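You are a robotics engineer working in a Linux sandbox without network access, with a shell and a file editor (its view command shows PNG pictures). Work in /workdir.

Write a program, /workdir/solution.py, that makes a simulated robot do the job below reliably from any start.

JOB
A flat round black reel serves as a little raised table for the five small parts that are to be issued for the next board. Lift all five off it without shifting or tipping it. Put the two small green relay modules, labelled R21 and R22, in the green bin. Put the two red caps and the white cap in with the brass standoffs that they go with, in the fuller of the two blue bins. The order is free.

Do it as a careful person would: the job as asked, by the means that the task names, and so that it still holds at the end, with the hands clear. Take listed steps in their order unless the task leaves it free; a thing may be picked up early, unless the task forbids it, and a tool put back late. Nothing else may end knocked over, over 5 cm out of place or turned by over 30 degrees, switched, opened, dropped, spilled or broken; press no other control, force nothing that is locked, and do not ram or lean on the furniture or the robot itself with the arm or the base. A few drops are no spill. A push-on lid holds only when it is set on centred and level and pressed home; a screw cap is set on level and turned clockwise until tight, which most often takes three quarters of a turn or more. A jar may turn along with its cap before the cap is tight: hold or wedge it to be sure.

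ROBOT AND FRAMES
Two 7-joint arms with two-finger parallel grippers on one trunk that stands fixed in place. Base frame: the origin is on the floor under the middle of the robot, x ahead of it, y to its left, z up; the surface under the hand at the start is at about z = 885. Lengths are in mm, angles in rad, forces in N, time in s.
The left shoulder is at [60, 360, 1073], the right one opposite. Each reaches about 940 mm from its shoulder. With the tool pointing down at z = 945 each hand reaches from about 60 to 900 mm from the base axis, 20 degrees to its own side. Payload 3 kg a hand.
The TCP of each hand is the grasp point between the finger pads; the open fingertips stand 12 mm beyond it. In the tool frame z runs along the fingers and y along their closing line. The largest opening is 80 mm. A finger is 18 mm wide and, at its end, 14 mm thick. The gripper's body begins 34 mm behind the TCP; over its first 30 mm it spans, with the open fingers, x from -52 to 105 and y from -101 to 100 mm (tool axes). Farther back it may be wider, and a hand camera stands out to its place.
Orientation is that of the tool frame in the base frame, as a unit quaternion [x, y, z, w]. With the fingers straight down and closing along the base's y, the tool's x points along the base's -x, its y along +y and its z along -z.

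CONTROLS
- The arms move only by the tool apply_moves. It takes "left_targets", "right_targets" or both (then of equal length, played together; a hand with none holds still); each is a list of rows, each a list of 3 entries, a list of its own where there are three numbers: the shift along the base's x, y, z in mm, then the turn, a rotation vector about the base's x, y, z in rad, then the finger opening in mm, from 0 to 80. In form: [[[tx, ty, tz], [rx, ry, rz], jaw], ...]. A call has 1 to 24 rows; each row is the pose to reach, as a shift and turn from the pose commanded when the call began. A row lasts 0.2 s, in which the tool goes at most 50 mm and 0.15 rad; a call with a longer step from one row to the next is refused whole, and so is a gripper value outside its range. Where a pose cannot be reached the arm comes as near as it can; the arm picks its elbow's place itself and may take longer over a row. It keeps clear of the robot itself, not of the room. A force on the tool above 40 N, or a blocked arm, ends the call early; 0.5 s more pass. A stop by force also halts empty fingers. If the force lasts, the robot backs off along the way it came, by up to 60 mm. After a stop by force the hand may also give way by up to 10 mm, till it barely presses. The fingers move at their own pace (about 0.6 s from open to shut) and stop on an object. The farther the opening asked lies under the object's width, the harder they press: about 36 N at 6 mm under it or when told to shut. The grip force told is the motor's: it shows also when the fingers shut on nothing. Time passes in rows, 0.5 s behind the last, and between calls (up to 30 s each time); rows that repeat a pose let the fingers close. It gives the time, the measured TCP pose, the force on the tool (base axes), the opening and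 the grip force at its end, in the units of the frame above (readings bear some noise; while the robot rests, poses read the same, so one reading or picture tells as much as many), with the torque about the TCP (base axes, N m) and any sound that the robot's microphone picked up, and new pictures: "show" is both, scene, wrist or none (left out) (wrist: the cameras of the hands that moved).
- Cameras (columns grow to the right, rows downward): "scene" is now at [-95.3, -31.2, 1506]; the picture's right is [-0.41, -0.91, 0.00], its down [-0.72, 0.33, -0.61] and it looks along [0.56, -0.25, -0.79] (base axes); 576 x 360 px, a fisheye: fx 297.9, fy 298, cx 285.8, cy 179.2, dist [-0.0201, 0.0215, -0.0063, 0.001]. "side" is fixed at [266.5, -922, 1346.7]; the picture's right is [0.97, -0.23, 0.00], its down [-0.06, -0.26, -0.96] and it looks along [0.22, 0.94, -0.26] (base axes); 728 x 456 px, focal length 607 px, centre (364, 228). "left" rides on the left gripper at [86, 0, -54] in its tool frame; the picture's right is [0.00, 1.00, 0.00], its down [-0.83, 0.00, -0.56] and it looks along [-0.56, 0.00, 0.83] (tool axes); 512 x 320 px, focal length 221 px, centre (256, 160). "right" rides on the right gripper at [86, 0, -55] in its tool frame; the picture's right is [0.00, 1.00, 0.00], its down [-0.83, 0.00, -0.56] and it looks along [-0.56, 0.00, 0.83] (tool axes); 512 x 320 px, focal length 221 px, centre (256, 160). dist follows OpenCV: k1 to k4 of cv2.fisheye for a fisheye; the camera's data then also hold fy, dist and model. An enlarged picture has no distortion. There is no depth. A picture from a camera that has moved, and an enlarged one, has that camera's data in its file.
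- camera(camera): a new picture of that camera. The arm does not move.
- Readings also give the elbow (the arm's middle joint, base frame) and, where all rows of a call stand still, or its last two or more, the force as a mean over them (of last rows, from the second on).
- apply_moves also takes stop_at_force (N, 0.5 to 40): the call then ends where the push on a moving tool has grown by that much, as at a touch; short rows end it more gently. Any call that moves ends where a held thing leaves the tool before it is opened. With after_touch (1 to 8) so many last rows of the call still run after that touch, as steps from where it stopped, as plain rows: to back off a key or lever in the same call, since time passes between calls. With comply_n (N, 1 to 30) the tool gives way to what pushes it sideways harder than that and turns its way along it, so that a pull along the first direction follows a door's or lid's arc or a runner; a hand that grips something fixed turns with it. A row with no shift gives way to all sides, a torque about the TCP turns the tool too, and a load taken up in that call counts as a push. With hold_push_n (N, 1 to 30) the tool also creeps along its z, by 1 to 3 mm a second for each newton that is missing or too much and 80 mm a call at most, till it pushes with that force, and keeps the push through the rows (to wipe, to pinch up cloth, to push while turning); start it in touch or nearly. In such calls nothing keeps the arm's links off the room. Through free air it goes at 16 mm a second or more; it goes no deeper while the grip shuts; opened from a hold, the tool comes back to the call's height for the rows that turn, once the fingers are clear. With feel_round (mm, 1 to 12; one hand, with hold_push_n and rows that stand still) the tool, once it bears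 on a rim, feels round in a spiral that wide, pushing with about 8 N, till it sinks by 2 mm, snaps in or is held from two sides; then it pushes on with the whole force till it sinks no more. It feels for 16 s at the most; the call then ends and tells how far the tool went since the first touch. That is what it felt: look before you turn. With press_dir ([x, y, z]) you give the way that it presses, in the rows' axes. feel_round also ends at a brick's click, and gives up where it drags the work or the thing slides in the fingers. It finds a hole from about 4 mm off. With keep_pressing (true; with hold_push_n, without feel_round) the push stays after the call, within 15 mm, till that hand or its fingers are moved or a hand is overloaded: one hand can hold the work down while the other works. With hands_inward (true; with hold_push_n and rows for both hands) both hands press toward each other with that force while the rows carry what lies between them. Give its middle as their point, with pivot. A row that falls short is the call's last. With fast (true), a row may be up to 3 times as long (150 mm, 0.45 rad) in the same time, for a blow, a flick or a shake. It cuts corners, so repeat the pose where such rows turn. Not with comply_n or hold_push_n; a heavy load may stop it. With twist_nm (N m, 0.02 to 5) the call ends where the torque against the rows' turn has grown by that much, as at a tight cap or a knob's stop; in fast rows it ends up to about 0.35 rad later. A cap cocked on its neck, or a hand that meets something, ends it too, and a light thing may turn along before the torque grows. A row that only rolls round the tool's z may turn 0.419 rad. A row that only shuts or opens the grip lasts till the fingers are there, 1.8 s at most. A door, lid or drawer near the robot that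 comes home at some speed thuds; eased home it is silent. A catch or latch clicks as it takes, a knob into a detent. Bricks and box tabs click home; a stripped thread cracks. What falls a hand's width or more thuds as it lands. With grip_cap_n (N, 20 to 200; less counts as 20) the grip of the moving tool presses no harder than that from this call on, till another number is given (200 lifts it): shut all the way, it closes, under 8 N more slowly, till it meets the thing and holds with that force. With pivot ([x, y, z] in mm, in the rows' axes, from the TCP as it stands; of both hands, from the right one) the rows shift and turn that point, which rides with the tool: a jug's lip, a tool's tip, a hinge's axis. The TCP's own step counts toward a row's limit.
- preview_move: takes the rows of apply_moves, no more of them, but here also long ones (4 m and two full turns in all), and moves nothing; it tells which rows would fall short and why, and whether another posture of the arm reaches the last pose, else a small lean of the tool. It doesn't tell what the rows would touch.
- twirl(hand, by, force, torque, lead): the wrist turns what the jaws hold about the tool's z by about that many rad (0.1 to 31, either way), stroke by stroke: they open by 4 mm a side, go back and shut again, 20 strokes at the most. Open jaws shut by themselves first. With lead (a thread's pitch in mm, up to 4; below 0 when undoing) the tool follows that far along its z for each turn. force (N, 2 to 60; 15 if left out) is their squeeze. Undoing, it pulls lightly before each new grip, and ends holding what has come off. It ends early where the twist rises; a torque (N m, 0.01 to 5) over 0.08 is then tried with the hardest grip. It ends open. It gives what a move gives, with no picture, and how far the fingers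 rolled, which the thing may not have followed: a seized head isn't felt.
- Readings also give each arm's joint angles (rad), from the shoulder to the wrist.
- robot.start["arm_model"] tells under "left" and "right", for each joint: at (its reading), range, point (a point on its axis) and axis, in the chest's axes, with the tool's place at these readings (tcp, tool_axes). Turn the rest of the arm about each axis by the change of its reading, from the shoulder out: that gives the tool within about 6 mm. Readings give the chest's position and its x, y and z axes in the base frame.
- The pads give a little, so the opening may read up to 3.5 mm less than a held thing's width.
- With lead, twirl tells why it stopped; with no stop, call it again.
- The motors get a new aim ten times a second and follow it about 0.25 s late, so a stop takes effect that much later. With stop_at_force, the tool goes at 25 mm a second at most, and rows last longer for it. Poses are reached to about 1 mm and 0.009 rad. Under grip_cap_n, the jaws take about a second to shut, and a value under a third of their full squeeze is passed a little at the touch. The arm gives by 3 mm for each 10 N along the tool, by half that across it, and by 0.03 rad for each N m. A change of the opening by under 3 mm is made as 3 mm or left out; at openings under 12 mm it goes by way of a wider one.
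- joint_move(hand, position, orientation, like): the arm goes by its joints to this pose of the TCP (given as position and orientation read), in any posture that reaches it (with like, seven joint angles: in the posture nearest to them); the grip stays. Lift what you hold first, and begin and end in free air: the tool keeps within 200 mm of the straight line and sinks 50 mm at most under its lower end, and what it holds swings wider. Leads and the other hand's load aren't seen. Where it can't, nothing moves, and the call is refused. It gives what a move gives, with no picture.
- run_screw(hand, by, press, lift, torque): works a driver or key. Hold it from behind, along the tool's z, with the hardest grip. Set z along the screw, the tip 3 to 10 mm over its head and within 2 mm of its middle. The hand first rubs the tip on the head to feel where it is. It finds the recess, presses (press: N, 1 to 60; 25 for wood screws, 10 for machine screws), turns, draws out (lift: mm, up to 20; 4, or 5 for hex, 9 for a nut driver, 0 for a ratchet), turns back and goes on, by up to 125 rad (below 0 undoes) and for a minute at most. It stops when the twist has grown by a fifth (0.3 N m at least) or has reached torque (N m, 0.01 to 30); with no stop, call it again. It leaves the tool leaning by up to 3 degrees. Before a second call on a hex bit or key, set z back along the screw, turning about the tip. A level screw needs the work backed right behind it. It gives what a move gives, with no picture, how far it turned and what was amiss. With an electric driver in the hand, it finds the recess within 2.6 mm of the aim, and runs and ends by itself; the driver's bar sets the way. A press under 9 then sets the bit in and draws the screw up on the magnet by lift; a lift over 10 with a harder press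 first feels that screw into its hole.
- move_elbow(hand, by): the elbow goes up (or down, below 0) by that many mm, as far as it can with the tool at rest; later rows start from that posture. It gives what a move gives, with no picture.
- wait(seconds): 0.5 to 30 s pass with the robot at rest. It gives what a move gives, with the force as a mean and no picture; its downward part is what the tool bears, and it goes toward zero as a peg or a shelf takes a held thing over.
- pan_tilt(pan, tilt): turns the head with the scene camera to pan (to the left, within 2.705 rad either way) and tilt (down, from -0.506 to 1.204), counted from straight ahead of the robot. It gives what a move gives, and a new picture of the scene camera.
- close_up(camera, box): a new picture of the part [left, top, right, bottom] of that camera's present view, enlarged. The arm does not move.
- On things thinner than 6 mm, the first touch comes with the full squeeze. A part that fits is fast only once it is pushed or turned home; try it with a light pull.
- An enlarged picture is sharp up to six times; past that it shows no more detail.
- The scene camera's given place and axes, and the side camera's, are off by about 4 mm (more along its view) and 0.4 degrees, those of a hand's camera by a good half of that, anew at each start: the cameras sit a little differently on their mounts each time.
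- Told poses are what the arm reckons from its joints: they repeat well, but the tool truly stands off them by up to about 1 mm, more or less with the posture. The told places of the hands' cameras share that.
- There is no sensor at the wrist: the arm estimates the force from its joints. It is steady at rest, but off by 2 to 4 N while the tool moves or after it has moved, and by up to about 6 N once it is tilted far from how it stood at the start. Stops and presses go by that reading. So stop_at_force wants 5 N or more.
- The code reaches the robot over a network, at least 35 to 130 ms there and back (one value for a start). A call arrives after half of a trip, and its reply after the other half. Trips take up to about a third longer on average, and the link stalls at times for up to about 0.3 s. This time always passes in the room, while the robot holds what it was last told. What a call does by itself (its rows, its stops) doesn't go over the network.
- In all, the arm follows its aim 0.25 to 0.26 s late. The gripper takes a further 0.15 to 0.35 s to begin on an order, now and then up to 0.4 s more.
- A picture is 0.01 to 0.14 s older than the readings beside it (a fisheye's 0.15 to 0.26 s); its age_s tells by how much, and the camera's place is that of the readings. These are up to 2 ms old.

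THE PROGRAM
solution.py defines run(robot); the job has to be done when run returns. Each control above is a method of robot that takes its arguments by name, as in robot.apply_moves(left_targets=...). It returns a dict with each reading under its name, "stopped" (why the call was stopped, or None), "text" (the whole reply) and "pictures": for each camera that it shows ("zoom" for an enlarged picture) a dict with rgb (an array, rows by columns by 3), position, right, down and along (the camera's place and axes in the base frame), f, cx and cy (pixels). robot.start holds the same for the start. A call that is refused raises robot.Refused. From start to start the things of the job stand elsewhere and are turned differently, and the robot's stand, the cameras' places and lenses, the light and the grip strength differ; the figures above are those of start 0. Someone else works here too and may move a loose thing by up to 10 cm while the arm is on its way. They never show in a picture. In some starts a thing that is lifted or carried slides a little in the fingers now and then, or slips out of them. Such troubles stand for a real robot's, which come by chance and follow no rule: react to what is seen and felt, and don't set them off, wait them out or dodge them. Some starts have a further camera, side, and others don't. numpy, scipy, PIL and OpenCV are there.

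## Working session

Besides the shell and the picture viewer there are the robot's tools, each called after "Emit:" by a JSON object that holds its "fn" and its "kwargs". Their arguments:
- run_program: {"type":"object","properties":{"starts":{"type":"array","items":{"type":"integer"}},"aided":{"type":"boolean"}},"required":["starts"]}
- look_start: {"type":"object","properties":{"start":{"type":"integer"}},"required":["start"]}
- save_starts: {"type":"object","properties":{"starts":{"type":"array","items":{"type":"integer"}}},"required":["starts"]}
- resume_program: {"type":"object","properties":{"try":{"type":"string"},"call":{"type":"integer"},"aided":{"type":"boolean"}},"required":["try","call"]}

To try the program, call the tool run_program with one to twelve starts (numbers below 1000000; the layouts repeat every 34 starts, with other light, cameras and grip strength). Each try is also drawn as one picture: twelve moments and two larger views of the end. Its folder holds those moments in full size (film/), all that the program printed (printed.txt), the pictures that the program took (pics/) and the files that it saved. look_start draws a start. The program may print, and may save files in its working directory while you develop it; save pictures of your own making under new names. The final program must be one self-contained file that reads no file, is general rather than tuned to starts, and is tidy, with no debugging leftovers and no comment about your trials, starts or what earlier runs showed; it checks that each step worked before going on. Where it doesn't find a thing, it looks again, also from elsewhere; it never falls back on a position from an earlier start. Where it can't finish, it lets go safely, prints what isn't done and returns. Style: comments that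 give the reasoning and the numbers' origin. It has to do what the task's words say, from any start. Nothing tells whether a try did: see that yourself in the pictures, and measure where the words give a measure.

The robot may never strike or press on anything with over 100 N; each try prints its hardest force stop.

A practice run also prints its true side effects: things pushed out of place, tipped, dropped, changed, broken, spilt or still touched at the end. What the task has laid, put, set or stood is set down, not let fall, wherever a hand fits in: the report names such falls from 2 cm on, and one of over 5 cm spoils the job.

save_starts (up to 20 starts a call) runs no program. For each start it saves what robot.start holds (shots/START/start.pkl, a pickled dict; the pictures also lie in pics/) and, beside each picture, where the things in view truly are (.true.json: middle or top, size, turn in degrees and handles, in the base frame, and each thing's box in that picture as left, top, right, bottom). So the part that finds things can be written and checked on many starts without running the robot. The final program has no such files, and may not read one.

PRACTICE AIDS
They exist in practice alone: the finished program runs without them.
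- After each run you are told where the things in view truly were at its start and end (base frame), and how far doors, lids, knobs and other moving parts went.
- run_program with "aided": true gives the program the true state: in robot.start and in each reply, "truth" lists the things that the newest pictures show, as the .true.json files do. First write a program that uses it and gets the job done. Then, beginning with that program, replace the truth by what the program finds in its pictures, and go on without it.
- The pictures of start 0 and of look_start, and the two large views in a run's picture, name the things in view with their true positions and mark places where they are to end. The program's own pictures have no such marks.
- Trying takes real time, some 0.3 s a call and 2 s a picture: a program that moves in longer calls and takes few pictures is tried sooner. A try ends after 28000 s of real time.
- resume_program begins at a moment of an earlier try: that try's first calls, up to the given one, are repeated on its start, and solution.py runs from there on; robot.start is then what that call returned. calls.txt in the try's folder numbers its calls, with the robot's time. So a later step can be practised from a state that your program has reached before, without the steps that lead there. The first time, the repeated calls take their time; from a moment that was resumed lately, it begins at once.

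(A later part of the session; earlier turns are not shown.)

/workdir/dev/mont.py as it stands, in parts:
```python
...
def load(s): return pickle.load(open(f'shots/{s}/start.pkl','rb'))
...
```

```bash
cd /workdir; cat > dev/fing.py <<'E'
import sys; sys.path.insert(0,'dev')
from xlib import *
rows=[]
for s in range(0,16):
    d=pickle.load(open(f'shots/{s}/start.pkl','rb'))
    h='right'
    p=d['pictures'][h]; R=Rot.from_quat(d[h+'_orientation']).as_matrix()
    print(s,(R.T@(p['position']-d[h+'_position'])).round(1),(R.T@p['along']).round(4),(R.T@p['right']).round(4),p['f'],p['cx'],p['cy'],p['rgb'].shape,d[h+'_grip_width'])
    im=p['rgb'][200:290,:,::-1]
    a=np.hstack([im[:,110:190],im[:,322:402]])
    rows.append(cv2.resize(a,None,fx=2.5,fy=2.5,interpolation=cv2.INTER_CUBIC))
cv2.imwrite('dev/t.png',np.vstack([np.hstack(rows[i:i+4]) for i in range(0,16,4)]))
E
python3 dev/fing.py
```

```text
0 [ 85.2  -0.  -56. ] [-0.561  -0.0013  0.8278] [-1.2e-03  1.0e+00  7.0e-04] 221.3 256.0 160.0 (320, 512, 3) 79.9
1 [ 85.6   0.3 -55.8] [-0.5627  0.0013  0.8266] [ 1.9e-03  1.0e+00 -4.0e-04] 221.3 256.0 160.0 (320, 512, 3) 79.9
2 [ 85.7   0.  -55.2] [-5.635e-01 -4.000e-04  8.261e-01] [4.e-04 1.e+00 7.e-04] 221.3 256.0 160.0 (320, 512, 3) 80.1
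3 [ 85.7   0.3 -56. ] [-0.5624  0.002   0.8269] [ 7.0e-04  1.0e+00 -1.9e-03] 221.3 256.0 160.0 (320, 512, 3) 80.1
4 [ 85.4  -0.2 -56.3] [-0.5631  0.0009  0.8263] [ 8.e-04  1.e+00 -5.e-04] 221.3 256.0 160.0 (320, 512, 3) 80.1
5 [ 86.5  -0.3 -55.2] [-5.622e-01  3.000e-04  8.271e-01] [ 3.e-04  1.e+00 -2.e-04] 221.3 256.0 160.0 (320, 512, 3) 80.0
6 [ 85.2   0.1 -55.9] [-5.627e-01 -5.000e-04  8.267e-01] [0.e+00 1.e+00 6.e-04] 221.3 256.0 160.0 (320, 512, 3) 80.1
7 [ 85.4  -0.3 -55.8] [-0.5621 -0.0021  0.827 ] [-3.0e-04  1.0e+00  2.3e-03] 221.3 256.0 160.0 (320, 512, 3) 79.9
8 [ 85.7  -0.2 -55.6] [-5.629e-01 -1.000e-04  8.266e-01] [-5.e-04  1.e+00 -2.e-04] 221.3 256.0 160.0 (320, 512, 3) 79.9
9 [ 85.6  -0.1 -55.9] [-0.5621 -0.0012  0.8271] [0.     1.     0.0014] 221.3 256.0 160.0 (320, 512, 3) 79.9
10 [ 85.6  -0.3 -56.1] [-0.5629  0.      0.8266] [-2.e-04  1.e+00 -2.e-04] 221.3 256.0 160.0 (320, 512, 3) 79.9
11 [ 85.5  -0.1 -55.9] [-5.603e-01  5.000e-04  8.282e-01] [ 9.e-04  1.e+00 -0.e+00] 221.3 256.0 160.0 (320, 512, 3) 80.2
12 [ 86.1   0.1 -55.7] [-0.5637 -0.0015  0.8261] [-4.0e-04  1.0e+00  1.5e-03] 221.3 256.0 160.0 (320, 512, 3) 80.0
13 [ 85.4   0.2 -55.8] [-5.614e-01 -4.000e-04  8.276e-01] [-2.e-04  1.e+00  3.e-04] 221.3 256.0 160.0 (320, 512, 3) 80.2
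14 [ 85.7  -0.3 -56. ] [-0.562   0.0016  0.8272] [ 6.0e-04  1.0e+00 -1.5e-03] 221.3 256.0 160.0 (320, 512, 3) 80.0
15 [ 85.9  -0.1 -56.4] [-5.624e-01  2.000e-04  8.268e-01] [1.3e-03 1.0e+00 7.0e-04] 221.3 256.0 160.0 (320, 512, 3) 80.1
```

View /workdir/dev/t.png

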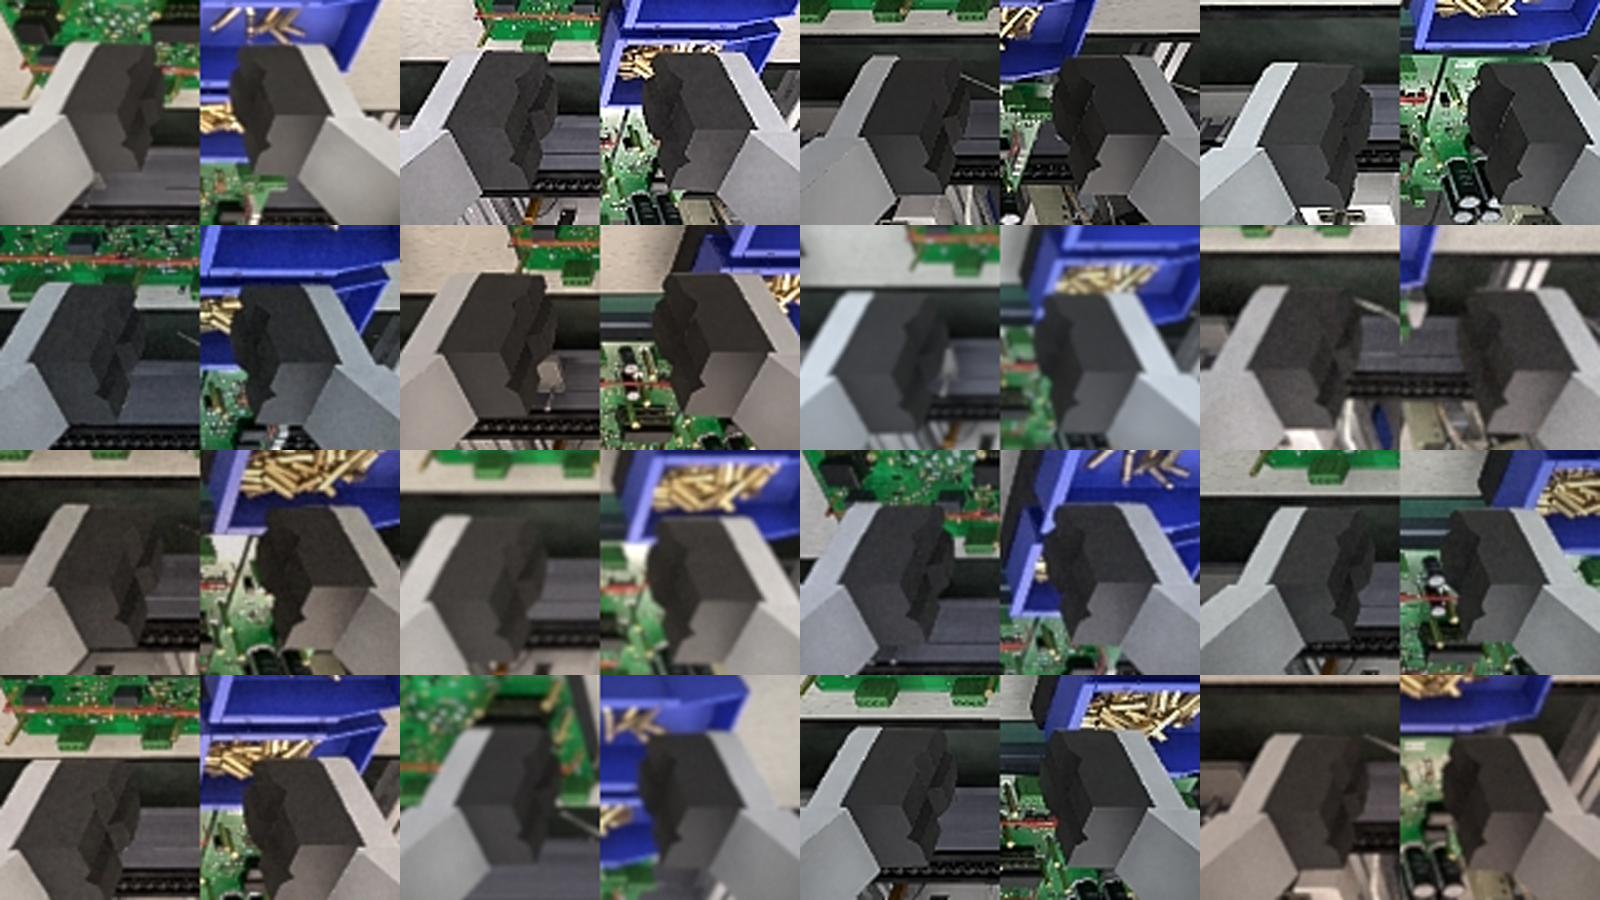

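```bash
cd /workdir; cat > dev/aided1.py <<'E'
import numpy as np, pickle
from scipy.spatial.transform import Rotation as Rot
R0=np.diag([-1.,1,-1])
def tool(yaw,lean=0.0):
    # lean>0: the camera side rises
    return Rot.from_euler('z',yaw).as_matrix()@Rot.from_euler('y',lean).as_matrix()@R0
JOB=('relay module','red dust cap','white dust cap','green pass bin','main standoff bin','component reel','spare standoff bin')
class A:
    def __init__(s,r):
        s.r=r; s.last=r.start; s.yaw={'left':0,'right':0}; s.lean={'left':0,'right':0}; s.jaw={'left':80,'right':80}; s.prev={}
        s.truth=r.start['truth']
    def note(s,r,tag):
        s.truth=r.get('truth',s.truth)
        if 'right_position' in r: s.last=r
        cur={(t['name'],tuple(t.get('centre',t.get('top'))),t.get('yaw'),t.get('tilt')) for t in s.truth if t['name'] in JOB}
        new=cur-set(s.prev); s.prev=cur
        L=s.last
        print(f"{L['clock']:6.1f} {tag} p={L['right_position']} w={L['right_grip_width']} g={L['right_grasp_force']} F={L['right_force']} {r['stopped'] or ''}",[ (n[:9],c,y,t) for n,c,y,t in sorted(new)], {k:v for k,v in r.items() if 'sound' in k or 'hear' in k})
    def go(s,h,p,yaw=None,lean=None,jaw=None,step=40,tag='go',**kw):
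        y0,l0=s.yaw[h],s.lean[h]
        yaw=y0 if yaw is None else yaw; lean=l0 if lean is None else lean
        if jaw is not None: s.jaw[h]=jaw
        p0=np.array(s.last[h+'_position']); p=np.array(p,float)
        n=max(1,int(np.ceil(max(np.linalg.norm(p-p0)/step,(abs(yaw-y0)+abs(lean-l0))/0.125))))
        i=0
        while i<n:
            m=min(n-i,22); pa=np.array(s.last[h+'_position']); Ra=Rot.from_quat(s.last[h+'_orientation']).as_matrix()
            rows=[]
            for k in range(i+1,i+m+1):
                t=k/n
                rows.append([list(map(float,p0+(p-p0)*t-pa)),list(map(float,Rot.from_matrix(tool(y0+(yaw-y0)*t,l0+(lean-l0)*t)@Ra.T).as_rotvec())),s.jaw[h]])
            r=s.r.apply_moves(**{h+'_targets':rows},**kw); s.note(r,tag); i+=m
            if r['stopped']:
                t=i/n; s.yaw[h],s.lean[h]=y0+(yaw-y0)*t,l0+(lean-l0)*t
                if 'force' not in r['stopped']: print(r['text'])
                return r
        s.yaw[h],s.lean[h]=yaw,lean
        e=np.linalg.norm(np.array(s.last[h+'_position'])-p)
        if e>3: print('   SHORT',round(e,1),s.last[h+'_joint angles'])
        return r
    def grip(s,jaw,**kw):
        s.jaw['right']=jaw
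        r=s.r.apply_moves(right_targets=[[[0,0,0],[0,0,0],jaw]]*2,**kw); s.note(r,'grip'); return r
    def find(s,name,near=None,key='centre'):
        c=[t for t in s.truth if t['name']==name and key in t]
        if near is not None: c.sort(key=lambda t:np.linalg.norm(np.array(t[key][:2])-near[:2]))
        return c[0] if c else None
    def look(s): s.note(s.r.camera(camera='scene'),'look')
def rot(a): return np.array([[np.cos(a),-np.sin(a)],[np.sin(a),np.cos(a)]])
def gap(p,yaw,reel):
    d=rot(yaw).T@(reel-p); x,y=-d[0],d[1]
    box=lambda x0,x1,w:np.hypot(max(x0-x,x-x1,0),max(abs(y)-w,0))
    return min(box(-52,35,101),box(35,105,25))-89
def run(robot):
    a=A(robot); H='right'
    a.go('left',[380,560,1250]); a.go(H,[400,-400,1200])
    a.note(robot.pan_tilt(pan=0.0,tilt=0.8),'pan')
    reel=np.array(a.find('component reel')['centre'])
    far=reel+[491,-14,-42]
    T0=a.truth
    for k,t in enumerate([t for t in T0 if 'dust cap' in t['name']]):
        c=np.array(t['centre'])
        a.go(H,[c[0],c[1],1060],np.pi,0,jaw=40,tag='over')
        t2=a.find(t['name'],c); c2=np.array(t2['centre'])
        if np.linalg.norm(c2-c)>2: print('   MOVED',c,c2); c=c2; a.go(H,[c[0],c[1],1060])
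        a.go(H,[c[0],c[1],c[2]-9+14],step=20,tag='down')
        a.grip(0)
        a.go(H,[c[0],c[1],1040],step=20,tag='lift')
        spot=far+[-22+22*k,52,0]
        d=spot[:2]-[60,-360]; az=np.arctan2(d[1],d[0]); dist=np.linalg.norm(d)
        lean=next((l for l in np.arange(0,0.9,0.05) if 700+88*np.cos(l)+207*np.sin(l)>dist),0.9)
        z=max(916+19,957+3-(44*np.cos(lean)-52*np.sin(lean)),957+3-(34*np.cos(lean)-20*np.sin(lean)))
        print('   lean',lean,z)
        a.go(H,[(c[0]+spot[0])/2,(c[1]+spot[1])/2,1040],np.pi,lean/2,tag='carry')
        a.go(H,[spot[0],spot[1],1010],np.pi,lean,tag='carry')
        if a.last['right_grip_width']>8:
            a.go(H,[spot[0],spot[1],z+15],step=20,tag='lower')
            a.go(H,[spot[0],spot[1],z],step=5,stop_at_force=8,tag='lower')
        a.grip(26)
        a.go(H,[spot[0]-10,spot[1],1030],step=30,tag='up')
    for k,t in enumerate([t for t in T0 if t['name']=='relay module']):
        c=np.array(t['centre'])
        a.go(H,[c[0],c[1],1060],np.pi/2,0,jaw=30,tag='over')
        t=a.find(t['name'],c); c=np.array(t['centre']); psi=np.radians(t['yaw'])
        g=c[:2]+rot(psi)@[14,3]
        b=a.find('green pass bin',key='top'); bc=np.array(b['top'][:2]); by=np.radians(b['yaw'])
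        ax=np.array([np.cos(by),np.sin(by)]); ax*=np.sign(ax@(bc-reel[:2]))
        slot=bc+ax*(41,-16)[k]
        opts=[]
        for q in range(4):
            y1=(psi+q*np.pi/2+1.2)%(2*np.pi)-1.2
            if y1>3.9: continue
            for m in (by+np.pi/2,by-np.pi/2):
                y2=(m+q*np.pi/2+0.8)%(2*np.pi)-0.8
                if y2>4.4: continue
                p2=slot+rot(m)@[14,3]
                opts.append((min(gap(p2,y2,reel[:2]),15)+(q%2==0)*3-abs(y2-y1),q,y1,y2,p2,m))
        sc,q,y1,y2,p2,m=max(opts,key=lambda o:o[0]); print('   plan',q,y1,y2,gap(p2,y2,reel[:2]))
        a.go(H,[g[0],g[1],1060],y1,jaw=28,tag='over')
        a.go(H,[g[0],g[1],c[2]-12+1.6+3+12],step=20,tag='down')
        a.grip(0)
        a.go(H,[g[0],g[1],1030],step=20,tag='lift')
        a.go(H,[p2[0],p2[1],1030],y2,tag='carry')
        b2=a.find('green pass bin',key='top')
        if b2!=b:
            print('   BIN MOVED',b,b2); p2=p2+np.array(b2['top'][:2])-bc; a.go(H,[p2[0],p2[1],1030])
        if a.last['right_grip_width']>8:
            a.go(H,[p2[0],p2[1],950],step=20,tag='lower')
            a.go(H,[p2[0],p2[1],905.5],step=5,stop_at_force=8,tag='lower')
        a.grip(28)
        a.go(H,[p2[0],p2[1],1060],step=30,tag='up')
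    a.go(H,[400,-300,1200],0.5)
    a.look()
    print('END',[(t['name'],t.get('centre'),t['yaw'],t.get('tilt')) for t in a.truth if t['name'] in JOB])
    open('done','w')
    print('\n'*3+' '*3000)
E
cp dev/aided1.py solution.py
```

```text
(no output)
```

Emit:
{"fn": "run_program", "kwargs": {"starts": [0,22], "aided": true}}

```text
start 0: the program ran to its end; ended at 104 s after 54 calls; force stops 0; side effects: none; picture: runs/005_start0/film.png
truly, at the start (base frame, mm): relay module middle [405.0, -53.0, 977.0], turned -90.0 degrees; green pass bin top [326.0, 60.0, 888.0], turned -95.0 degrees; relay module middle [405.0, -147.0, 977.0], turned -90.0 degrees; red dust cap middle [325.0, -40.0, 974.0], turned -90.0 degrees; white dust cap middle [300.0, -100.0, 974.0], turned -90.0 degrees; red dust cap middle [325.0, -160.0, 974.0], turned -90.0 degrees; component reel middle [370.0, -100.0, 958.0], turned -90.0 degrees; freshly soldered board middle [590.0, 200.0, 890.0], turned -90.0 degrees; amber standoff driver middle [573.0, -270.0, 913.0], turned -180.0 degrees; steel screw middle [589.0, -9.0, 891.0], turned -53.0 degrees; driver spindle middle [555.0, -155.0, 916.0], slid to -0.0 (shut 0.0, open 8.0); steel screw middle [610.0, -9.0, 891.0], turned -29.0 degrees; green pass bin middle [326.0, 59.0, 907.0], turned -95.0 degrees; hexagon socket middle [555.0, -131.0, 916.0], turned to 0.0 degrees (shut 0.0, open 360.0); grey screw dish middle [612.0, -30.0, 892.0], turned -90.0 degrees; steel screw middle [588.0, -45.0, 891.0], turned -41.0 degrees
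truly, at the end (base frame, mm): relay module middle [325.0, 99.0, 900.0], turned -6.0 degrees; green pass bin top [318.0, 60.0, 888.0], turned -97.0 degrees; relay module middle [322.0, 46.0, 900.0], turned 174.0 degrees; red dust cap middle [334.0, -94.0, 974.0], turned -87.0 degrees; white dust cap middle [870.0, -56.0, 925.0], turned -64.0 degrees; red dust cap middle [897.0, -60.0, 925.0], turned -82.0 degrees; component reel middle [369.0, -99.0, 958.0], turned -90.0 degrees; amber standoff driver middle [573.0, -270.0, 913.0], turned -180.0 degrees; flux cleaner pot middle [370.0, -100.0, 918.0], turned -90.0 degrees; driver spindle middle [555.0, -155.0, 916.0], slid to -0.0 (shut 0.0, open 8.0); hexagon socket middle [555.0, -131.0, 916.0], turned to 0.0 degrees (shut 0.0, open 360.0); route card middle [520.0, 650.0, 886.0], turned -90.0 degrees; antistatic brush middle [540.0, 430.0, 902.0], turned -80.0 degrees; front left spare board standoff middle [634.0, -503.0, 917.0], turned to 0.0 degrees (shut 0.0, open 1440.0); ink pad middle [640.0, 560.0, 893.0], turned -90.0 degrees; steel screw middle [588.0, -45.0, 891.0], turned -41.0 degrees
truly, parts that move: driver spindle slides from 0 (shut) to 8 (open) mm: -0 at the start, -0 to -0 on the way, -0 at the end; hexagon socket turns from 0 (shut) to 360 (open) degrees: 0 at the start, 0 to 0 on the way, 0 at the end; front left spare board standoff turns from 0 (shut) to 1440 (open) degrees: 0 at the start, 0 to 0 on the way, 0 at the end; second row left spare board standoff turns from 0 (shut) to 1440 (open) degrees: 1440 at the start, 1440 to 1440 on the way, 1440 at the end; left edge near spare board standoff turns from 0 (shut) to 1440 (open) degrees: 1440 at the start, 1440 to 1440 on the way,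 1440 at the end; second row middle spare board standoff turns from 0 (shut) to 1440 (open) degrees: 1440 at the start, 1440 to 1440 on the way, 1440 at the end

start 22: the program ran to its end; ended at 98 s after 54 calls; force stops 0; side effects: dust cap was dropped, not set down; red dust cap was let fall 7 cm into its place; picture: runs/005_start22/film.png
truly, at the start (base frame, mm): relay module middle [455.0, -3.0, 977.0], turned -90.0 degrees; green pass bin top [468.0, 211.0, 888.0], turned 114.0 degrees; relay module middle [455.0, -97.0, 977.0], turned -90.0 degrees; red dust cap middle [375.0, 10.0, 974.0], turned -90.0 degrees; main standoff bin top [911.0, -64.0, 916.0], turned -90.0 degrees; white dust cap middle [350.0, -50.0, 974.0], turned -90.0 degrees; red dust cap middle [375.0, -110.0, 974.0], turned -90.0 degrees; component reel middle [420.0, -50.0, 958.0], turned -90.0 degrees; amber standoff driver middle [623.0, -220.0, 913.0], turned 180.0 degrees; driver spindle middle [605.0, -106.0, 916.0], slid to -0.0 (shut 0.0, open 8.0); hexagon socket middle [605.0, -81.0, 916.0], turned to 0.0 degrees (shut 0.0, open 360.0); green pass bin middle [468.0, 212.0, 907.0], turned 114.0 degrees; freshly soldered board middle [640.0, 250.0, 890.0], turned -90.0 degrees; brass standoff middle [765.0, -86.0, 923.0], turned -152.0 degrees; left edge near spare board standoff middle [776.0, -392.0, 914.0], turned to 1440.0 degrees (shut 0.0, open 1440.0); brass standoff middle [769.0, -68.0, 925.0], turned 65.0 degrees
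truly, at the end (base frame, mm): relay module middle [451.0, 250.0, 900.0], turned -157.0 degrees; green pass bin top [466.0, 215.0, 888.0], turned 114.0 degrees; relay module middle [472.0, 201.0, 900.0], turned -156.0 degrees; red dust cap middle [904.0, -10.0, 925.0], turned -93.0 degrees; main standoff bin top [911.0, -64.0, 916.0], turned -90.0 degrees; white dust cap middle [398.0, -65.0, 974.0], turned -94.0 degrees; red dust cap middle [923.0, 4.0, 925.0], turned 86.0 degrees; component reel middle [420.0, -50.0, 958.0], turned -90.0 degrees; amber standoff driver middle [623.0, -220.0, 913.0], turned 180.0 degrees; driver spindle middle [605.0, -106.0, 916.0], slid to -0.0 (shut 0.0, open 8.0); antistatic brush middle [590.0, 480.0, 902.0], turned -80.0 degrees; hexagon socket middle [605.0, -81.0, 916.0], turned to 0.0 degrees (shut 0.0, open 360.0); front left spare board standoff middle [684.0, -453.0, 917.0], turned to 0.0 degrees (shut 0.0, open 1440.0); route card middle [570.0, 700.0, 886.0], turned -90.0 degrees
truly, parts that move: driver spindle slides from 0 (shut) to 8 (open) mm: -0 at the start, -0 to -0 on the way, -0 at the end; hexagon socket turns from 0 (shut) to 360 (open) degrees: 0 at the start, 0 to 0 on the way, 0 at the end; left edge near spare board standoff turns from 0 (shut) to 1440 (open) degrees: 1440 at the start, 1440 to 1440 on the way, 1440 at the end; front left spare board standoff turns from 0 (shut) to 1440 (open) degrees: 0 at the start, 0 to 0 on the way, 0 at the end; second row left spare board standoff turns from 0 (shut) to 1440 (open) degrees: 1440 at the start, 1440 to 1440 on the way, 1440 at the end; second row middle spare board standoff turns from 0 (shut) to 1440 (open) degrees: 1440 at the start, 1440 to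 1440 on the way, 1440 at the end; front right spare board standoff turns from 0 (shut) to 1440 (open) degrees: 0 at the start, 0 to 0 on the way, 0 at the end
```

```bash
cd /workdir; cut -c1-230 runs/005_start0/printed.txt | sed 's/ {}$//; s/the force on the tool changed.*got//' | grep -v '^ *$'
```

```text
   2.8 go p=[465.0, -315.3, 1213.8] w=79.9 g=0.1 F=[1.0, 0.1, 0.4]  [('component', (370.0, -100.0, 958.0), -90.0, 0), ('green pas', (326.0, 60.0, 888.0), -95.0, None), ('red dust ', (325.0, -160.0, 974.0), -90.0, 0), ('red dust ',
   4.7 go p=[400.8, -399.8, 1200.8] w=79.9 g=0.1 F=[-0.5, 1.0, -1.5]  []
   6.0 pan p=[400.8, -399.7, 1200.6] w=79.9 g=0.0 F=[-0.4, 1.1, -1.6]  []
  11.7 over p=[336.2, -95.7, 1081.0] w=40.0 g=0.1 F=[3.3, -0.4, 0.4]  [('green pas', (326.0, 59.0, 907.0), -95.0, 0)]
  13.1 over p=[325.0, -39.7, 1060.4] w=40.0 g=0.0 F=[0.2, 0.1, -1.0]  []
  14.6 down p=[325.1, -40.0, 978.9] w=40.0 g=0.1 F=[2.8, -0.2, 0.5]  [('red dust ', (335.0, -95.0, 974.0), -87.0, 0)]
  16.2 grip p=[325.2, -39.8, 978.7] w=0.0 g=28.6 F=[1.8, 0.6, 1.3]  []
  17.5 lift p=[325.0, -40.3, 1040.5] w=0.0 g=28.1 F=[0.0, -0.5, -1.9]  []
   lean 0.25 935
  20.2 carry p=[581.7, -50.5, 1039.9] w=0.0 g=28.2 F=[1.3, -0.8, -2.7]  [('spare sta', (741.0, -112.0, 935.0), -90.0, 0)]
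  22.4 carry p=[837.8, -62.4, 1009.3] w=0.0 g=28.5 F=[1.8, 1.0, -1.7]  [('main stan', (861.0, -116.0, 935.0), -90.0, 0)]
  23.7 grip p=[838.3, -62.0, 1009.7] w=25.9 g=0.0 F=[2.2, -0.1, -0.1]  []
  25.2 up p=[830.2, -62.0, 1029.3] w=25.9 g=0.0 F=[-0.7, -0.4, -0.2]  []
  28.8 over p=[299.5, -100.0, 1060.4] w=40.0 g=0.2 F=[1.4, 0.4, -1.4]  [('green pas', (326.0, 59.0, 907.0), -95.0, 0)]
  30.3 down p=[299.8, -100.2, 979.2] w=40.0 g=0.1 F=[-0.3, 0.3, -0.4]  []
  31.6 grip p=[300.1, -99.9, 979.1] w=16.7 g=36.1 F=[0.7, -0.6, 0.3]  []
  33.0 lift p=[300.2, -100.0, 1040.1] w=16.7 g=35.7 F=[0.2, 0.2, -1.4]  [('white dus', (300.0, -100.0, 1035.0), -90.0, 1)]
   lean 0.4 939.7230700639229
  35.9 carry p=[579.5, -80.8, 1039.9] w=16.7 g=35.9 F=[0.7, -0.5, -2.1]  [('spare sta', (741.0, -112.0, 935.0), -90.0, 0), ('white dus', (581.0, -81.0, 1035.0), -90.0, 12)]
  38.2 carry p=[861.0, -61.6, 1010.3] w=16.7 g=36.4 F=[0.5, -0.5, -3.3]  [('main stan', (861.0, -116.0, 935.0), -90.0, 0), ('white dus', (863.0, -63.0, 1005.0), -90.0, 23)]
  39.4 lower p=[861.0, -63.3, 955.0] w=16.7 g=35.6 F=[2.0, -0.8, -1.9]  [('white dus', (863.0, -64.0, 950.0), -90.0, 23)]
  40.7 lower p=[860.9, -61.3, 942.7] w=16.7 g=36.2 F=[0.6, 0.7, 4.1]  [('white dus', (863.0, -62.0, 937.0), -90.0, 24)]
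   SHORT 3.1 [0.497, 1.016, -0.216, 0.962, 0.026, 0.801, -2.744]
  42.0 grip p=[861.3, -61.5, 942.6] w=25.6 g=0.0 F=[0.4, -1.8, 1.9]  [('main stan', (861.0, -114.0, 935.0), -90.0, 0), ('white dus', (871.0, -56.0, 925.0), -64.0, 0)]
  44.0 up p=[851.7, -62.3, 1025.9] w=25.7 g=0.1 F=[0.1, 0.7, -1.5]  [('white dus', (870.0, -56.0, 925.0), -64.0, 0)]
   SHORT 4.2 [0.517, 0.895, -0.243, 0.962, 0.051, 0.925, -2.768]
  48.1 over p=[325.5, -159.3, 1060.9] w=39.8 g=0.1 F=[-0.4, 0.8, -2.5]  [('green pas', (326.0, 59.0, 907.0), -95.0, 0)]
  50.4 down p=[324.1, -159.8, 979.5] w=39.8 g=0.2 F=[0.8, 0.0, 0.1]  []
  51.9 grip p=[324.2, -159.7, 979.6] w=16.7 g=36.0 F=[1.6, 0.7, 0.2]  [('red dust ', (335.0, -95.0, 974.0), -88.0, 0)]
  53.3 lift p=[325.2, -160.8, 1039.6] w=16.7 g=36.1 F=[1.0, -0.5, -3.1]  [('red dust ', (326.0, -161.0, 1034.0), -90.0, 0)]
   lean 0.5 946.3164952842421
  55.4 carry p=[603.9, -110.3, 1039.3] w=16.7 g=36.1 F=[0.2, -1.6, -0.6]  [('red dust ', (606.0, -111.0, 1034.0), -89.0, 15), ('spare sta', (741.0, -112.0, 935.0), -90.0, 0)]
  57.7 carry p=[882.9, -62.0, 1010.4] w=16.7 g=35.7 F=[0.9, -0.3, -1.1]  [('main stan', (861.0, -114.0, 935.0), -90.0, 0), ('red dust ', (886.0, -63.0, 1006.0), -90.0, 28)]
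  58.9 lower p=[882.7, -62.3, 961.5] w=16.7 g=36.2 F=[-0.1, 0.7, 0.4]  [('red dust ', (886.0, -63.0, 957.0), -90.0, 29)]
  60.2 lower p=[883.3, -61.7, 946.7] w=16.7 g=35.4 F=[0.8, -0.5, -0.7]  [('red dust ', (887.0, -63.0, 942.0), -90.0, 29)]
  61.6 grip p=[883.2, -61.6, 946.3] w=25.7 g=0.0 F=[1.6, -1.0, -1.3]  [('red dust ', (897.0, -60.0, 925.0), -82.0, 0)]
  62.7 up p=[872.7, -62.6, 1029.1] w=25.7 g=0.0 F=[1.4, -0.4, -2.2]  []
  66.7 over p=[404.6, -53.2, 1060.2] w=29.7 g=0.1 F=[1.7, 1.4, -1.5]  [('green pas', (326.0, 59.0, 907.0), -95.0, 0)]
   plan 2 1.5707963267948968 3.0543261909900767 9.946391182164547
  67.4 over p=[408.8, -66.8, 1060.4] w=29.7 g=0.1 F=[1.5, 1.4, -0.8]  []
  68.8 down p=[408.0, -67.1, 982.0] w=29.7 g=0.0 F=[0.7, 0.9, 1.4]  []
  70.3 grip p=[408.0, -67.0, 982.1] w=14.0 g=36.1 F=[0.8, 0.5, 0.9]  []
  71.5 lift p=[407.7, -67.3, 1029.2] w=14.0 g=36.2 F=[0.1, 1.7, 0.0]  [('relay mod', (404.0, -53.0, 1024.0), -90.0, 0)]
  74.4 carry p=[343.7, 103.1, 1029.9] w=14.0 g=35.9 F=[0.6, -1.9, -1.7]  [('relay mod', (330.0, 100.0, 1025.0), -5.0, 1)]
  75.8 lower p=[343.8, 102.6, 950.4] w=14.0 g=35.6 F=[0.0, 1.1, -0.7]  [('relay mod', (330.0, 100.0, 945.0), -5.0, 0)]
  78.1 lower p=[344.2, 102.4, 905.6] w=14.0 g=35.6 F=[-0.5, 1.0, -1.4]  [('relay mod', (330.0, 99.0, 900.0), -5.0, 0)]
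  79.5 grip p=[344.2, 102.3, 905.7] w=28.1 g=0.1 F=[-0.2, 1.1, -0.4]  []
  81.2 up p=[343.6, 102.3, 1060.1] w=28.1 g=0.1 F=[-0.4, 1.6, -3.2]  []
  84.2 over p=[404.6, -146.3, 1059.9] w=31.1 g=0.1 F=[0.9, 1.4, -0.8]  []
   plan 3 3.141592653589793 1.48352986419518 -32.57364833380222
  87.4 over p=[408.1, -161.4, 1060.0] w=28.1 g=0.1 F=[-0.2, 1.4, -0.9]  []
  88.7 down p=[408.4, -161.1, 981.2] w=28.1 g=0.0 F=[1.2, 1.5, 3.5]  []
  90.1 grip p=[408.5, -161.1, 981.3] w=18.2 g=35.9 F=[1.0, 1.8, 3.8]  [('relay mod', (405.0, -148.0, 977.0), -90.0, 0)]
  91.2 lift p=[407.9, -161.3, 1030.6] w=18.2 g=36.0 F=[0.1, 1.0, -1.5]  [('relay mod', (404.0, -148.0, 1026.0), -90.0, 1)]
  94.6 carry p=[309.9, 42.6, 1029.5] w=18.2 g=35.9 F=[1.1, -0.9, -0.7]  [('relay mod', (325.0, 45.0, 1025.0), 175.0, 0)]
  95.9 lower p=[311.1, 42.5, 949.6] w=18.2 g=36.1 F=[-1.7, -0.4, -0.4]  [('relay mod', (326.0, 45.0, 945.0), 175.0, 1)]
  98.3 lower p=[310.1, 42.6, 906.3] w=18.2 g=36.0 F=[-0.1, -0.7, 2.7]  [('component', (368.0, -99.0, 967.0), -91.0, 15), ('green pas', (324.0, 58.0, 907.0), -96.0, 0), ('green pas', (324.0, 60.0, 888.0), -96.0, None), ('red dust '
  99.6 grip p=[310.1, 42.6, 906.6] w=28.3 g=0.1 F=[1.3, -0.2, 3.7]  [('component', (368.0, -99.0, 967.0), -91.0, 14), ('green pas', (318.0, 58.0, 907.0), -97.0, 0), ('green pas', (318.0, 60.0, 888.0), -97.0, None), ('red dust ', (
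 101.4 up p=[310.8, 41.7, 1060.0] w=28.3 g=0.0 F=[-0.7, 2.6, -2.4]  [('component', (369.0, -99.0, 958.0), -90.0, 0), ('red dust ', (334.0, -94.0, 974.0), -87.0, 0)]
 103.9 go p=[399.4, -299.8, 1199.9] w=28.3 g=0.0 F=[0.6, 1.2, -1.3]  []
 103.9 look p=[399.4, -299.8, 1199.9] w=28.3 g=0.0 F=[0.6, 1.2, -1.3]  []
END [('relay module', [325.0, 99.0, 900.0], -6.0, 0), ('green pass bin', None, -97.0, None), ('relay module', [322.0, 46.0, 900.0], 174.0, 0), ('red dust cap', [334.0, -94.0, 974.0], -87.0, 0), ('white dust cap', [870.0, -56.0, 92
```

```bash
cd /workdir; cut -c1-330 runs/005_start22/printed.txt | sed 's/ {}$//; s/the force on the tool changed.*got//' | grep -v '^ *$' | grep -v '^left_\|^right_\|^chest\|^head' | head -42
```

```text
   2.8 go p=[652.6, -247.2, 1218.8] w=80.0 g=0.0 F=[-0.7, -0.6, -0.1]  [('component', (420.0, -50.0, 958.0), -90.0, 0), ('green pas', (468.0, 211.0, 888.0), 114.0, None), ('main stan', (911.0, -64.0, 916.0), -90.0, None), ('red dust ', (375.0, -110.0, 974.0), -90.0, 0), ('red dust ', (375.0, 10.0, 974.0), -90.0, 0), ('relay mod'
   5.7 go p=[400.4, -399.6, 1200.0] w=80.0 g=0.0 F=[0.5, -0.4, 1.5]  []
   6.9 pan p=[400.5, -399.6, 1200.0] w=80.0 g=0.0 F=[0.5, -0.4, 1.5]  []
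  12.6 over p=[378.2, -52.7, 1082.5] w=40.0 g=0.0 F=[-0.3, -0.9, -0.3]  []
  14.0 over p=[375.3, 9.7, 1059.6] w=40.0 g=0.1 F=[-1.6, -1.2, -0.2]  [('green pas', (468.0, 212.0, 907.0), 114.0, 0)]
  15.5 down p=[375.1, 9.4, 978.3] w=40.0 g=0.1 F=[0.2, -0.3, 1.0]  []
  16.9 grip p=[375.2, 9.4, 978.3] w=17.1 g=22.2 F=[0.3, -0.3, 0.9]  [('red dust ', (375.0, 9.0, 974.0), -90.0, 0)]
  18.2 lift p=[374.9, 10.1, 1040.5] w=17.1 g=22.4 F=[-0.5, 0.0, -0.4]  [('red dust ', (375.0, 10.0, 1036.0), -90.0, 0)]
   lean 0.7000000000000001 959.8462634958424
  20.2 carry p=[631.9, -0.6, 1039.7] w=17.1 g=22.1 F=[-0.8, 1.1, 0.1]  [('red dust ', (633.0, -1.0, 1036.0), -90.0, 20)]
  22.3 carry p=[888.3, -11.3, 1010.6] w=17.1 g=22.4 F=[1.1, 0.1, 1.3]  [('red dust ', (891.0, -11.0, 1008.0), -90.0, 40)]
  23.2 lower p=[889.3, -12.9, 974.6] w=17.1 g=22.1 F=[1.0, -0.5, 0.6]  [('red dust ', (892.0, -13.0, 972.0), -90.0, 40)]
  24.4 lower p=[889.5, -11.8, 959.3] w=17.1 g=21.6 F=[0.6, -0.6, 0.4]  [('red dust ', (892.0, -12.0, 956.0), -89.0, 40)]
  25.7 grip p=[889.4, -11.6, 959.4] w=26.0 g=0.1 F=[0.8, -0.7, 0.1]  [('red dust ', (905.0, -10.0, 925.0), -93.0, 0)]
  26.9 up p=[878.9, -12.6, 1029.2] w=26.0 g=0.1 F=[1.5, -0.2, -0.4]  []
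  30.2 over p=[349.8, -49.5, 1060.8] w=40.0 g=0.0 F=[0.8, -0.4, 0.4]  []
  31.8 down p=[350.1, -50.6, 979.1] w=40.0 g=0.0 F=[0.1, 0.1, 0.7]  [('white dus', (398.0, -65.0, 974.0), -94.0, 0)]
  33.4 grip p=[350.1, -50.6, 979.2] w=0.0 g=17.9 F=[0.2, 0.2, 0.4]  []
  34.7 lift p=[350.4, -49.6, 1040.2] w=0.0 g=17.3 F=[-0.1, -0.9, 0.5]  []
   lean 0.9 973.3821606967199
  37.0 carry p=[630.1, -30.3, 1040.0] w=0.0 g=17.3 F=[-0.7, -1.2, 0.4]  []
  39.2 carry p=[910.5, -12.4, 1011.6] w=0.0 g=17.6 F=[0.3, 0.0, 1.3]  []
  40.3 grip p=[911.2, -12.5, 1009.9] w=26.0 g=0.1 F=[1.4, 0.3, 1.7]  []
  41.2 up p=[901.0, -11.6, 1029.7] w=26.0 g=0.1 F=[1.3, 0.7, 0.5]  []
  44.6 over p=[374.2, -110.7, 1060.0] w=40.0 g=0.1 F=[1.0, -0.7, 0.1]  []
  46.1 down p=[375.9, -109.9, 978.7] w=40.0 g=0.0 F=[-0.6, -0.4, 2.0]  []
  47.5 grip p=[376.0, -109.9, 978.8] w=17.1 g=21.8 F=[-0.6, -0.4, 2.0]  []
  48.8 lift p=[374.7, -109.9, 1040.9] w=17.1 g=22.1 F=[0.6, -0.4, -0.2]  [('red dust ', (374.0, -110.0, 1036.0), -89.0, 0)]
   lean 0.9 973.3821606967199
  51.1 carry p=[654.0, -60.3, 1038.7] w=17.1 g=22.1 F=[-1.0, -0.6, -0.5]  [('red dust ', (655.0, -60.0, 1034.0), -90.0, 26)]
  53.7 carry p=[921.1, -14.5, 1012.4] w=17.1 g=21.8 F=[0.1, 0.3, 1.2]  [('red dust ', (925.0, -15.0, 1009.0), -90.0, 51)]
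   SHORT 12.4 [0.482, 1.26, -0.236, 0.538, -0.3, 0.569, -2.449]
  54.7 lower p=[922.3, -15.1, 1006.1] w=17.1 g=22.1 F=[0.5, 0.9, 0.4]  [('red dust ', (926.0, -15.0, 1003.0), -90.0, 51)]
   SHORT 20.9 [0.476, 1.319, -0.255, 0.447, -0.26, 0.597, -2.468]
  55.8 lower p=[923.1, -14.8, 997.3] w=17.1 g=21.5 F=[-0.6, -2.3, 0.2]  [('red dust ', (927.0, -15.0, 994.0), -90.0, 52)]
   SHORT 26.0 [0.497, 1.326, -0.326, 0.473, -0.209, 0.56, -2.461]
  57.2 grip p=[923.3, -15.1, 996.8] w=26.0 g=0.0 F=[0.2, -0.2, -0.5]  [('red dust ', (904.0, -10.0, 925.0), -93.0, 0), ('red dust ', (923.0, 4.0, 925.0), 86.0, 90)]
  58.2 up p=[921.8, -13.0, 1029.5] w=26.0 g=0.0 F=[0.4, -0.5, -0.1]  []
  63.0 over p=[456.0, -2.0, 1060.2] w=30.1 g=0.0 F=[0.5, 0.2, 1.1]  []
   plan 2 1.5707963267948968 0.41887902047863945 96.77206358315627
  64.3 over p=[458.4, -17.1, 1060.1] w=27.0 g=0.0 F=[-0.2, -1.5, 1.0]  []
  65.6 down p=[457.8, -17.7, 981.2] w=27.0 g=0.0 F=[1.0, -0.7, 1.6]  []
```

```bash
cd /workdir; python3 - <<'E'
src=open('dev/aided1.py').read().split('def run(robot):')[0].replace("s.truth=r.start['truth']","s.truth=[]")
open('dev/alib.py','w').write(src)
E
cat dev/alib.py - > solution.py <<'E'
def run(robot):
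    a=A(robot); H='right'
    a.go('left',[380,560,1250]); a.go(H,[400,-100,1150])
    a.go(H,[200,-20,1080],0,0.0,jaw=20)
    a.go(H,[200,-20,1080],0,0.59)
    r=robot.camera(camera='right'); pickle.dump(r,open('edge.pkl','wb'))
    a.go(H,[200,-20,1000],0,0)
    def probe(x,yaw,z0=900):
        a.go(H,[x,-20,960],yaw,0)
        a.go(H,[x,-20,z0],step=20)
        r=a.go(H,[x,-20,790],step=5,stop_at_force=6)
        print('PROBE',x,round(yaw,2),r['right_position'],r['right_wrist_torque'],bool(r['stopped']))
        a.go(H,[x,-20,960])
    for x in (180,188,195,202,209,216,223,230): probe(x,0,905)
    for yaw in (0.3,-0.3):
        for x in (160,170,180,190,200): probe(x,yaw)
    print(' '*3000)
E
```

```text
(no output)
```

Emit:
{"fn": "run_program", "kwargs": {"starts": [6], "aided": true}}

```text
start 6: the program ran to its end; ended at 184 s after 91 calls; force stops 2, the hardest at 40 N; side effects: none; picture: runs/006_start6/film.png
truly, at the start (base frame, mm): relay module middle [455.0, -53.0, 977.0], turned -90.0 degrees; green pass bin top [461.0, 73.0, 888.0], turned -153.0 degrees; relay module middle [455.0, -147.0, 977.0], turned -90.0 degrees; red dust cap middle [375.0, -40.0, 974.0], turned -90.0 degrees; main standoff bin top [911.0, -114.0, 916.0], turned -90.0 degrees; white dust cap middle [350.0, -100.0, 974.0], turned -90.0 degrees; red dust cap middle [375.0, -160.0, 974.0], turned -90.0 degrees; component reel middle [420.0, -100.0, 958.0], turned -90.0 degrees; freshly soldered board middle [640.0, 200.0, 890.0], turned -90.0 degrees; steel screw middle [618.0, -9.0, 891.0], turned -53.0 degrees; steel screw middle [639.0, -9.0, 891.0], turned -29.0 degrees; steel screw middle [661.0, -9.0, 891.0], turned -5.0 degrees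; green pass bin middle [460.0, 72.0, 907.0], turned -153.0 degrees; grey screw dish middle [641.0, -30.0, 892.0], turned -90.0 degrees; steel screw middle [617.0, -45.0, 891.0], turned -41.0 degrees; steel screw middle [638.0, -45.0, 891.0], turned -17.0 degrees
truly, at the end (base frame, mm): relay module middle [455.0, -53.0, 977.0], turned -90.0 degrees; green pass bin top [461.0, 73.0, 888.0], turned -153.0 degrees; relay module middle [455.0, -147.0, 977.0], turned -90.0 degrees; red dust cap middle [375.0, -40.0, 974.0], turned -90.0 degrees; main standoff bin top [911.0, -114.0, 916.0], turned -90.0 degrees; white dust cap middle [350.0, -100.0, 974.0], turned -90.0 degrees; red dust cap middle [375.0, -160.0, 974.0], turned -90.0 degrees; component reel middle [420.0, -100.0, 958.0], turned -90.0 degrees; flux cleaner pot middle [420.0, -100.0, 918.0], turned -90.0 degrees; green pass bin middle [460.0, 72.0, 907.0], turned -153.0 degrees; route card middle [570.0, 650.0, 886.0], turned -90.0 degrees; hexagon socket middle [605.0, -131.0, 916.0], turned to 0.0 degrees (shut 0.0, open 360.0); steel screw middle [618.0, -9.0, 891.0], turned -53.0 degrees; steel screw middle [617.0, -45.0, 891.0], turned -41.0 degrees; antistatic brush middle [590.0, 430.0, 902.0], turned -80.0 degrees; driver spindle middle [605.0, -155.0, 916.0], slid to -0.0 (shut 0.0, open 8.0)
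truly, parts that move: front left spare board standoff turns from 0 (shut) to 1440 (open) degrees: 0 at the start, 0 to 0 on the way, 0 at the end; left edge near spare board standoff turns from 0 (shut) to 1440 (open) degrees: 1440 at the start, 1440 to 1440 on the way, 1440 at the end; second row middle spare board standoff turns from 0 (shut) to 1440 (open) degrees: 1440 at the start, 1440 to 1440 on the way, 1440 at the end; third row left spare board standoff turns from 0 (shut) to 1440 (open) degrees: 1440 at the start, 1440 to 1440 on the way, 1440 at the end; driver spindle slides from 0 (shut) to 8 (open) mm: -0 at the start, -0 to -0 on the way, -0 at the end; hexagon socket turns from 0 (shut) to 360 (open) degrees: 0 at the start, 0 to 0 on the way, 0 at the end
```

```bash
cd /workdir; D=$(ls -d runs/*_start6 | tail -1); grep 'PROBE\|SHORT' $D/printed.txt; python3 - <<E
import pickle,numpy as np
p=pickle.load(open('$D/edge.pkl','rb'))['pictures']['right']
g=p['rgb'].astype(float).mean(2)
for u in (200,256,300):
    c=g[:,u-5:u+5].mean(1); v=np.argmax(np.diff(c)[:220])+1
    d=p['along']+p['right']*(u-256)/p['f']+p['down']*(v-160)/p['f']; print(v,p['position']+d*(885-p['position'][2])/d[2])
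E
```

```text
PROBE 180 0 [180.2, -19.8, 790.2] [-0.18, -0.21, 0.26] False
PROBE 188 0 [188.3, -20.5, 790.0] [-0.08, -0.29, 0.17] False
PROBE 195 0 [195.7, -20.3, 790.2] [-0.12, -0.14, 0.22] False
PROBE 202 0 [202.2, -18.9, 790.3] [-0.27, -0.12, 0.16] False
PROBE 209 0 [209.0, -19.4, 789.9] [-0.22, -0.22, 0.3] False
PROBE 216 0 [216.4, -20.6, 790.0] [-0.24, -0.13, 0.18] False
PROBE 223 0 [222.9, -20.1, 839.8] [-0.12, -0.05, 0.06] True
PROBE 230 0 [230.3, -20.5, 840.1] [-0.15, -0.2, 0.14] True
PROBE 160 0.3 [159.6, -19.9, 790.3] [-0.1, -0.12, 0.2] False
PROBE 170 0.3 [169.7, -19.8, 790.1] [-0.15, -0.15, 0.28] False
PROBE 180 0.3 [179.9, -19.8, 790.2] [-0.05, -0.21, 0.12] False
PROBE 190 0.3 [190.0, -20.1, 789.5] [-0.3, -0.36, 0.2] False
PROBE 200 0.3 [200.0, -20.2, 790.7] [-0.35, -0.23, 0.09] False
PROBE 160 -0.3 [160.6, -20.3, 790.1] [-0.23, -0.24, 0.29] False
PROBE 170 -0.3 [170.3, -20.0, 790.2] [-0.15, -0.12, 0.22] False
PROBE 180 -0.3 [180.1, -19.5, 790.2] [-0.25, 0.08, 0.33] False
PROBE 190 -0.3 [190.5, -19.7, 790.1] [-0.31, -0.02, 0.07] False
PROBE 200 -0.3 [200.1, -19.9, 790.3] [-0.23, -0.22, 0.17] False
180 [188.5547633  -93.30941195 885.        ]
7 [-37.62624313 -21.78172377 885.        ]
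214 [232.12970105  38.21624272 885.        ]
```

```bash
cd /workdir; D=$(ls -d runs/*_start6 | tail -1); grep -n 'stopped\|blocked' $D/printed.txt | cut -c1-330; ls $D/pics
```

```text
44:  73.9 go p=[222.9, -20.1, 839.8] w=20.5 g=0.0 F=[-1.1, 0.0, -0.1] stopped in row 15 (right hand): the force on the tool passed its limit at 40 N (the readings are from after the stop); the commanded pose is now the measured one [] {}
49:  81.1 go p=[230.3, -20.5, 840.1] w=20.5 g=0.0 F=[-1.4, 0.9, 0.9] stopped in row 15 (right hand): the force on the tool passed its limit at 40 N (the readings are from after the stop); the commanded pose is now the measured one [] {}
000_left.json
000_left.png
000_right.json
000_right.png
000_scene.json
000_scene.png
000_side.json
000_side.png
006_right.json
006_right.png
```

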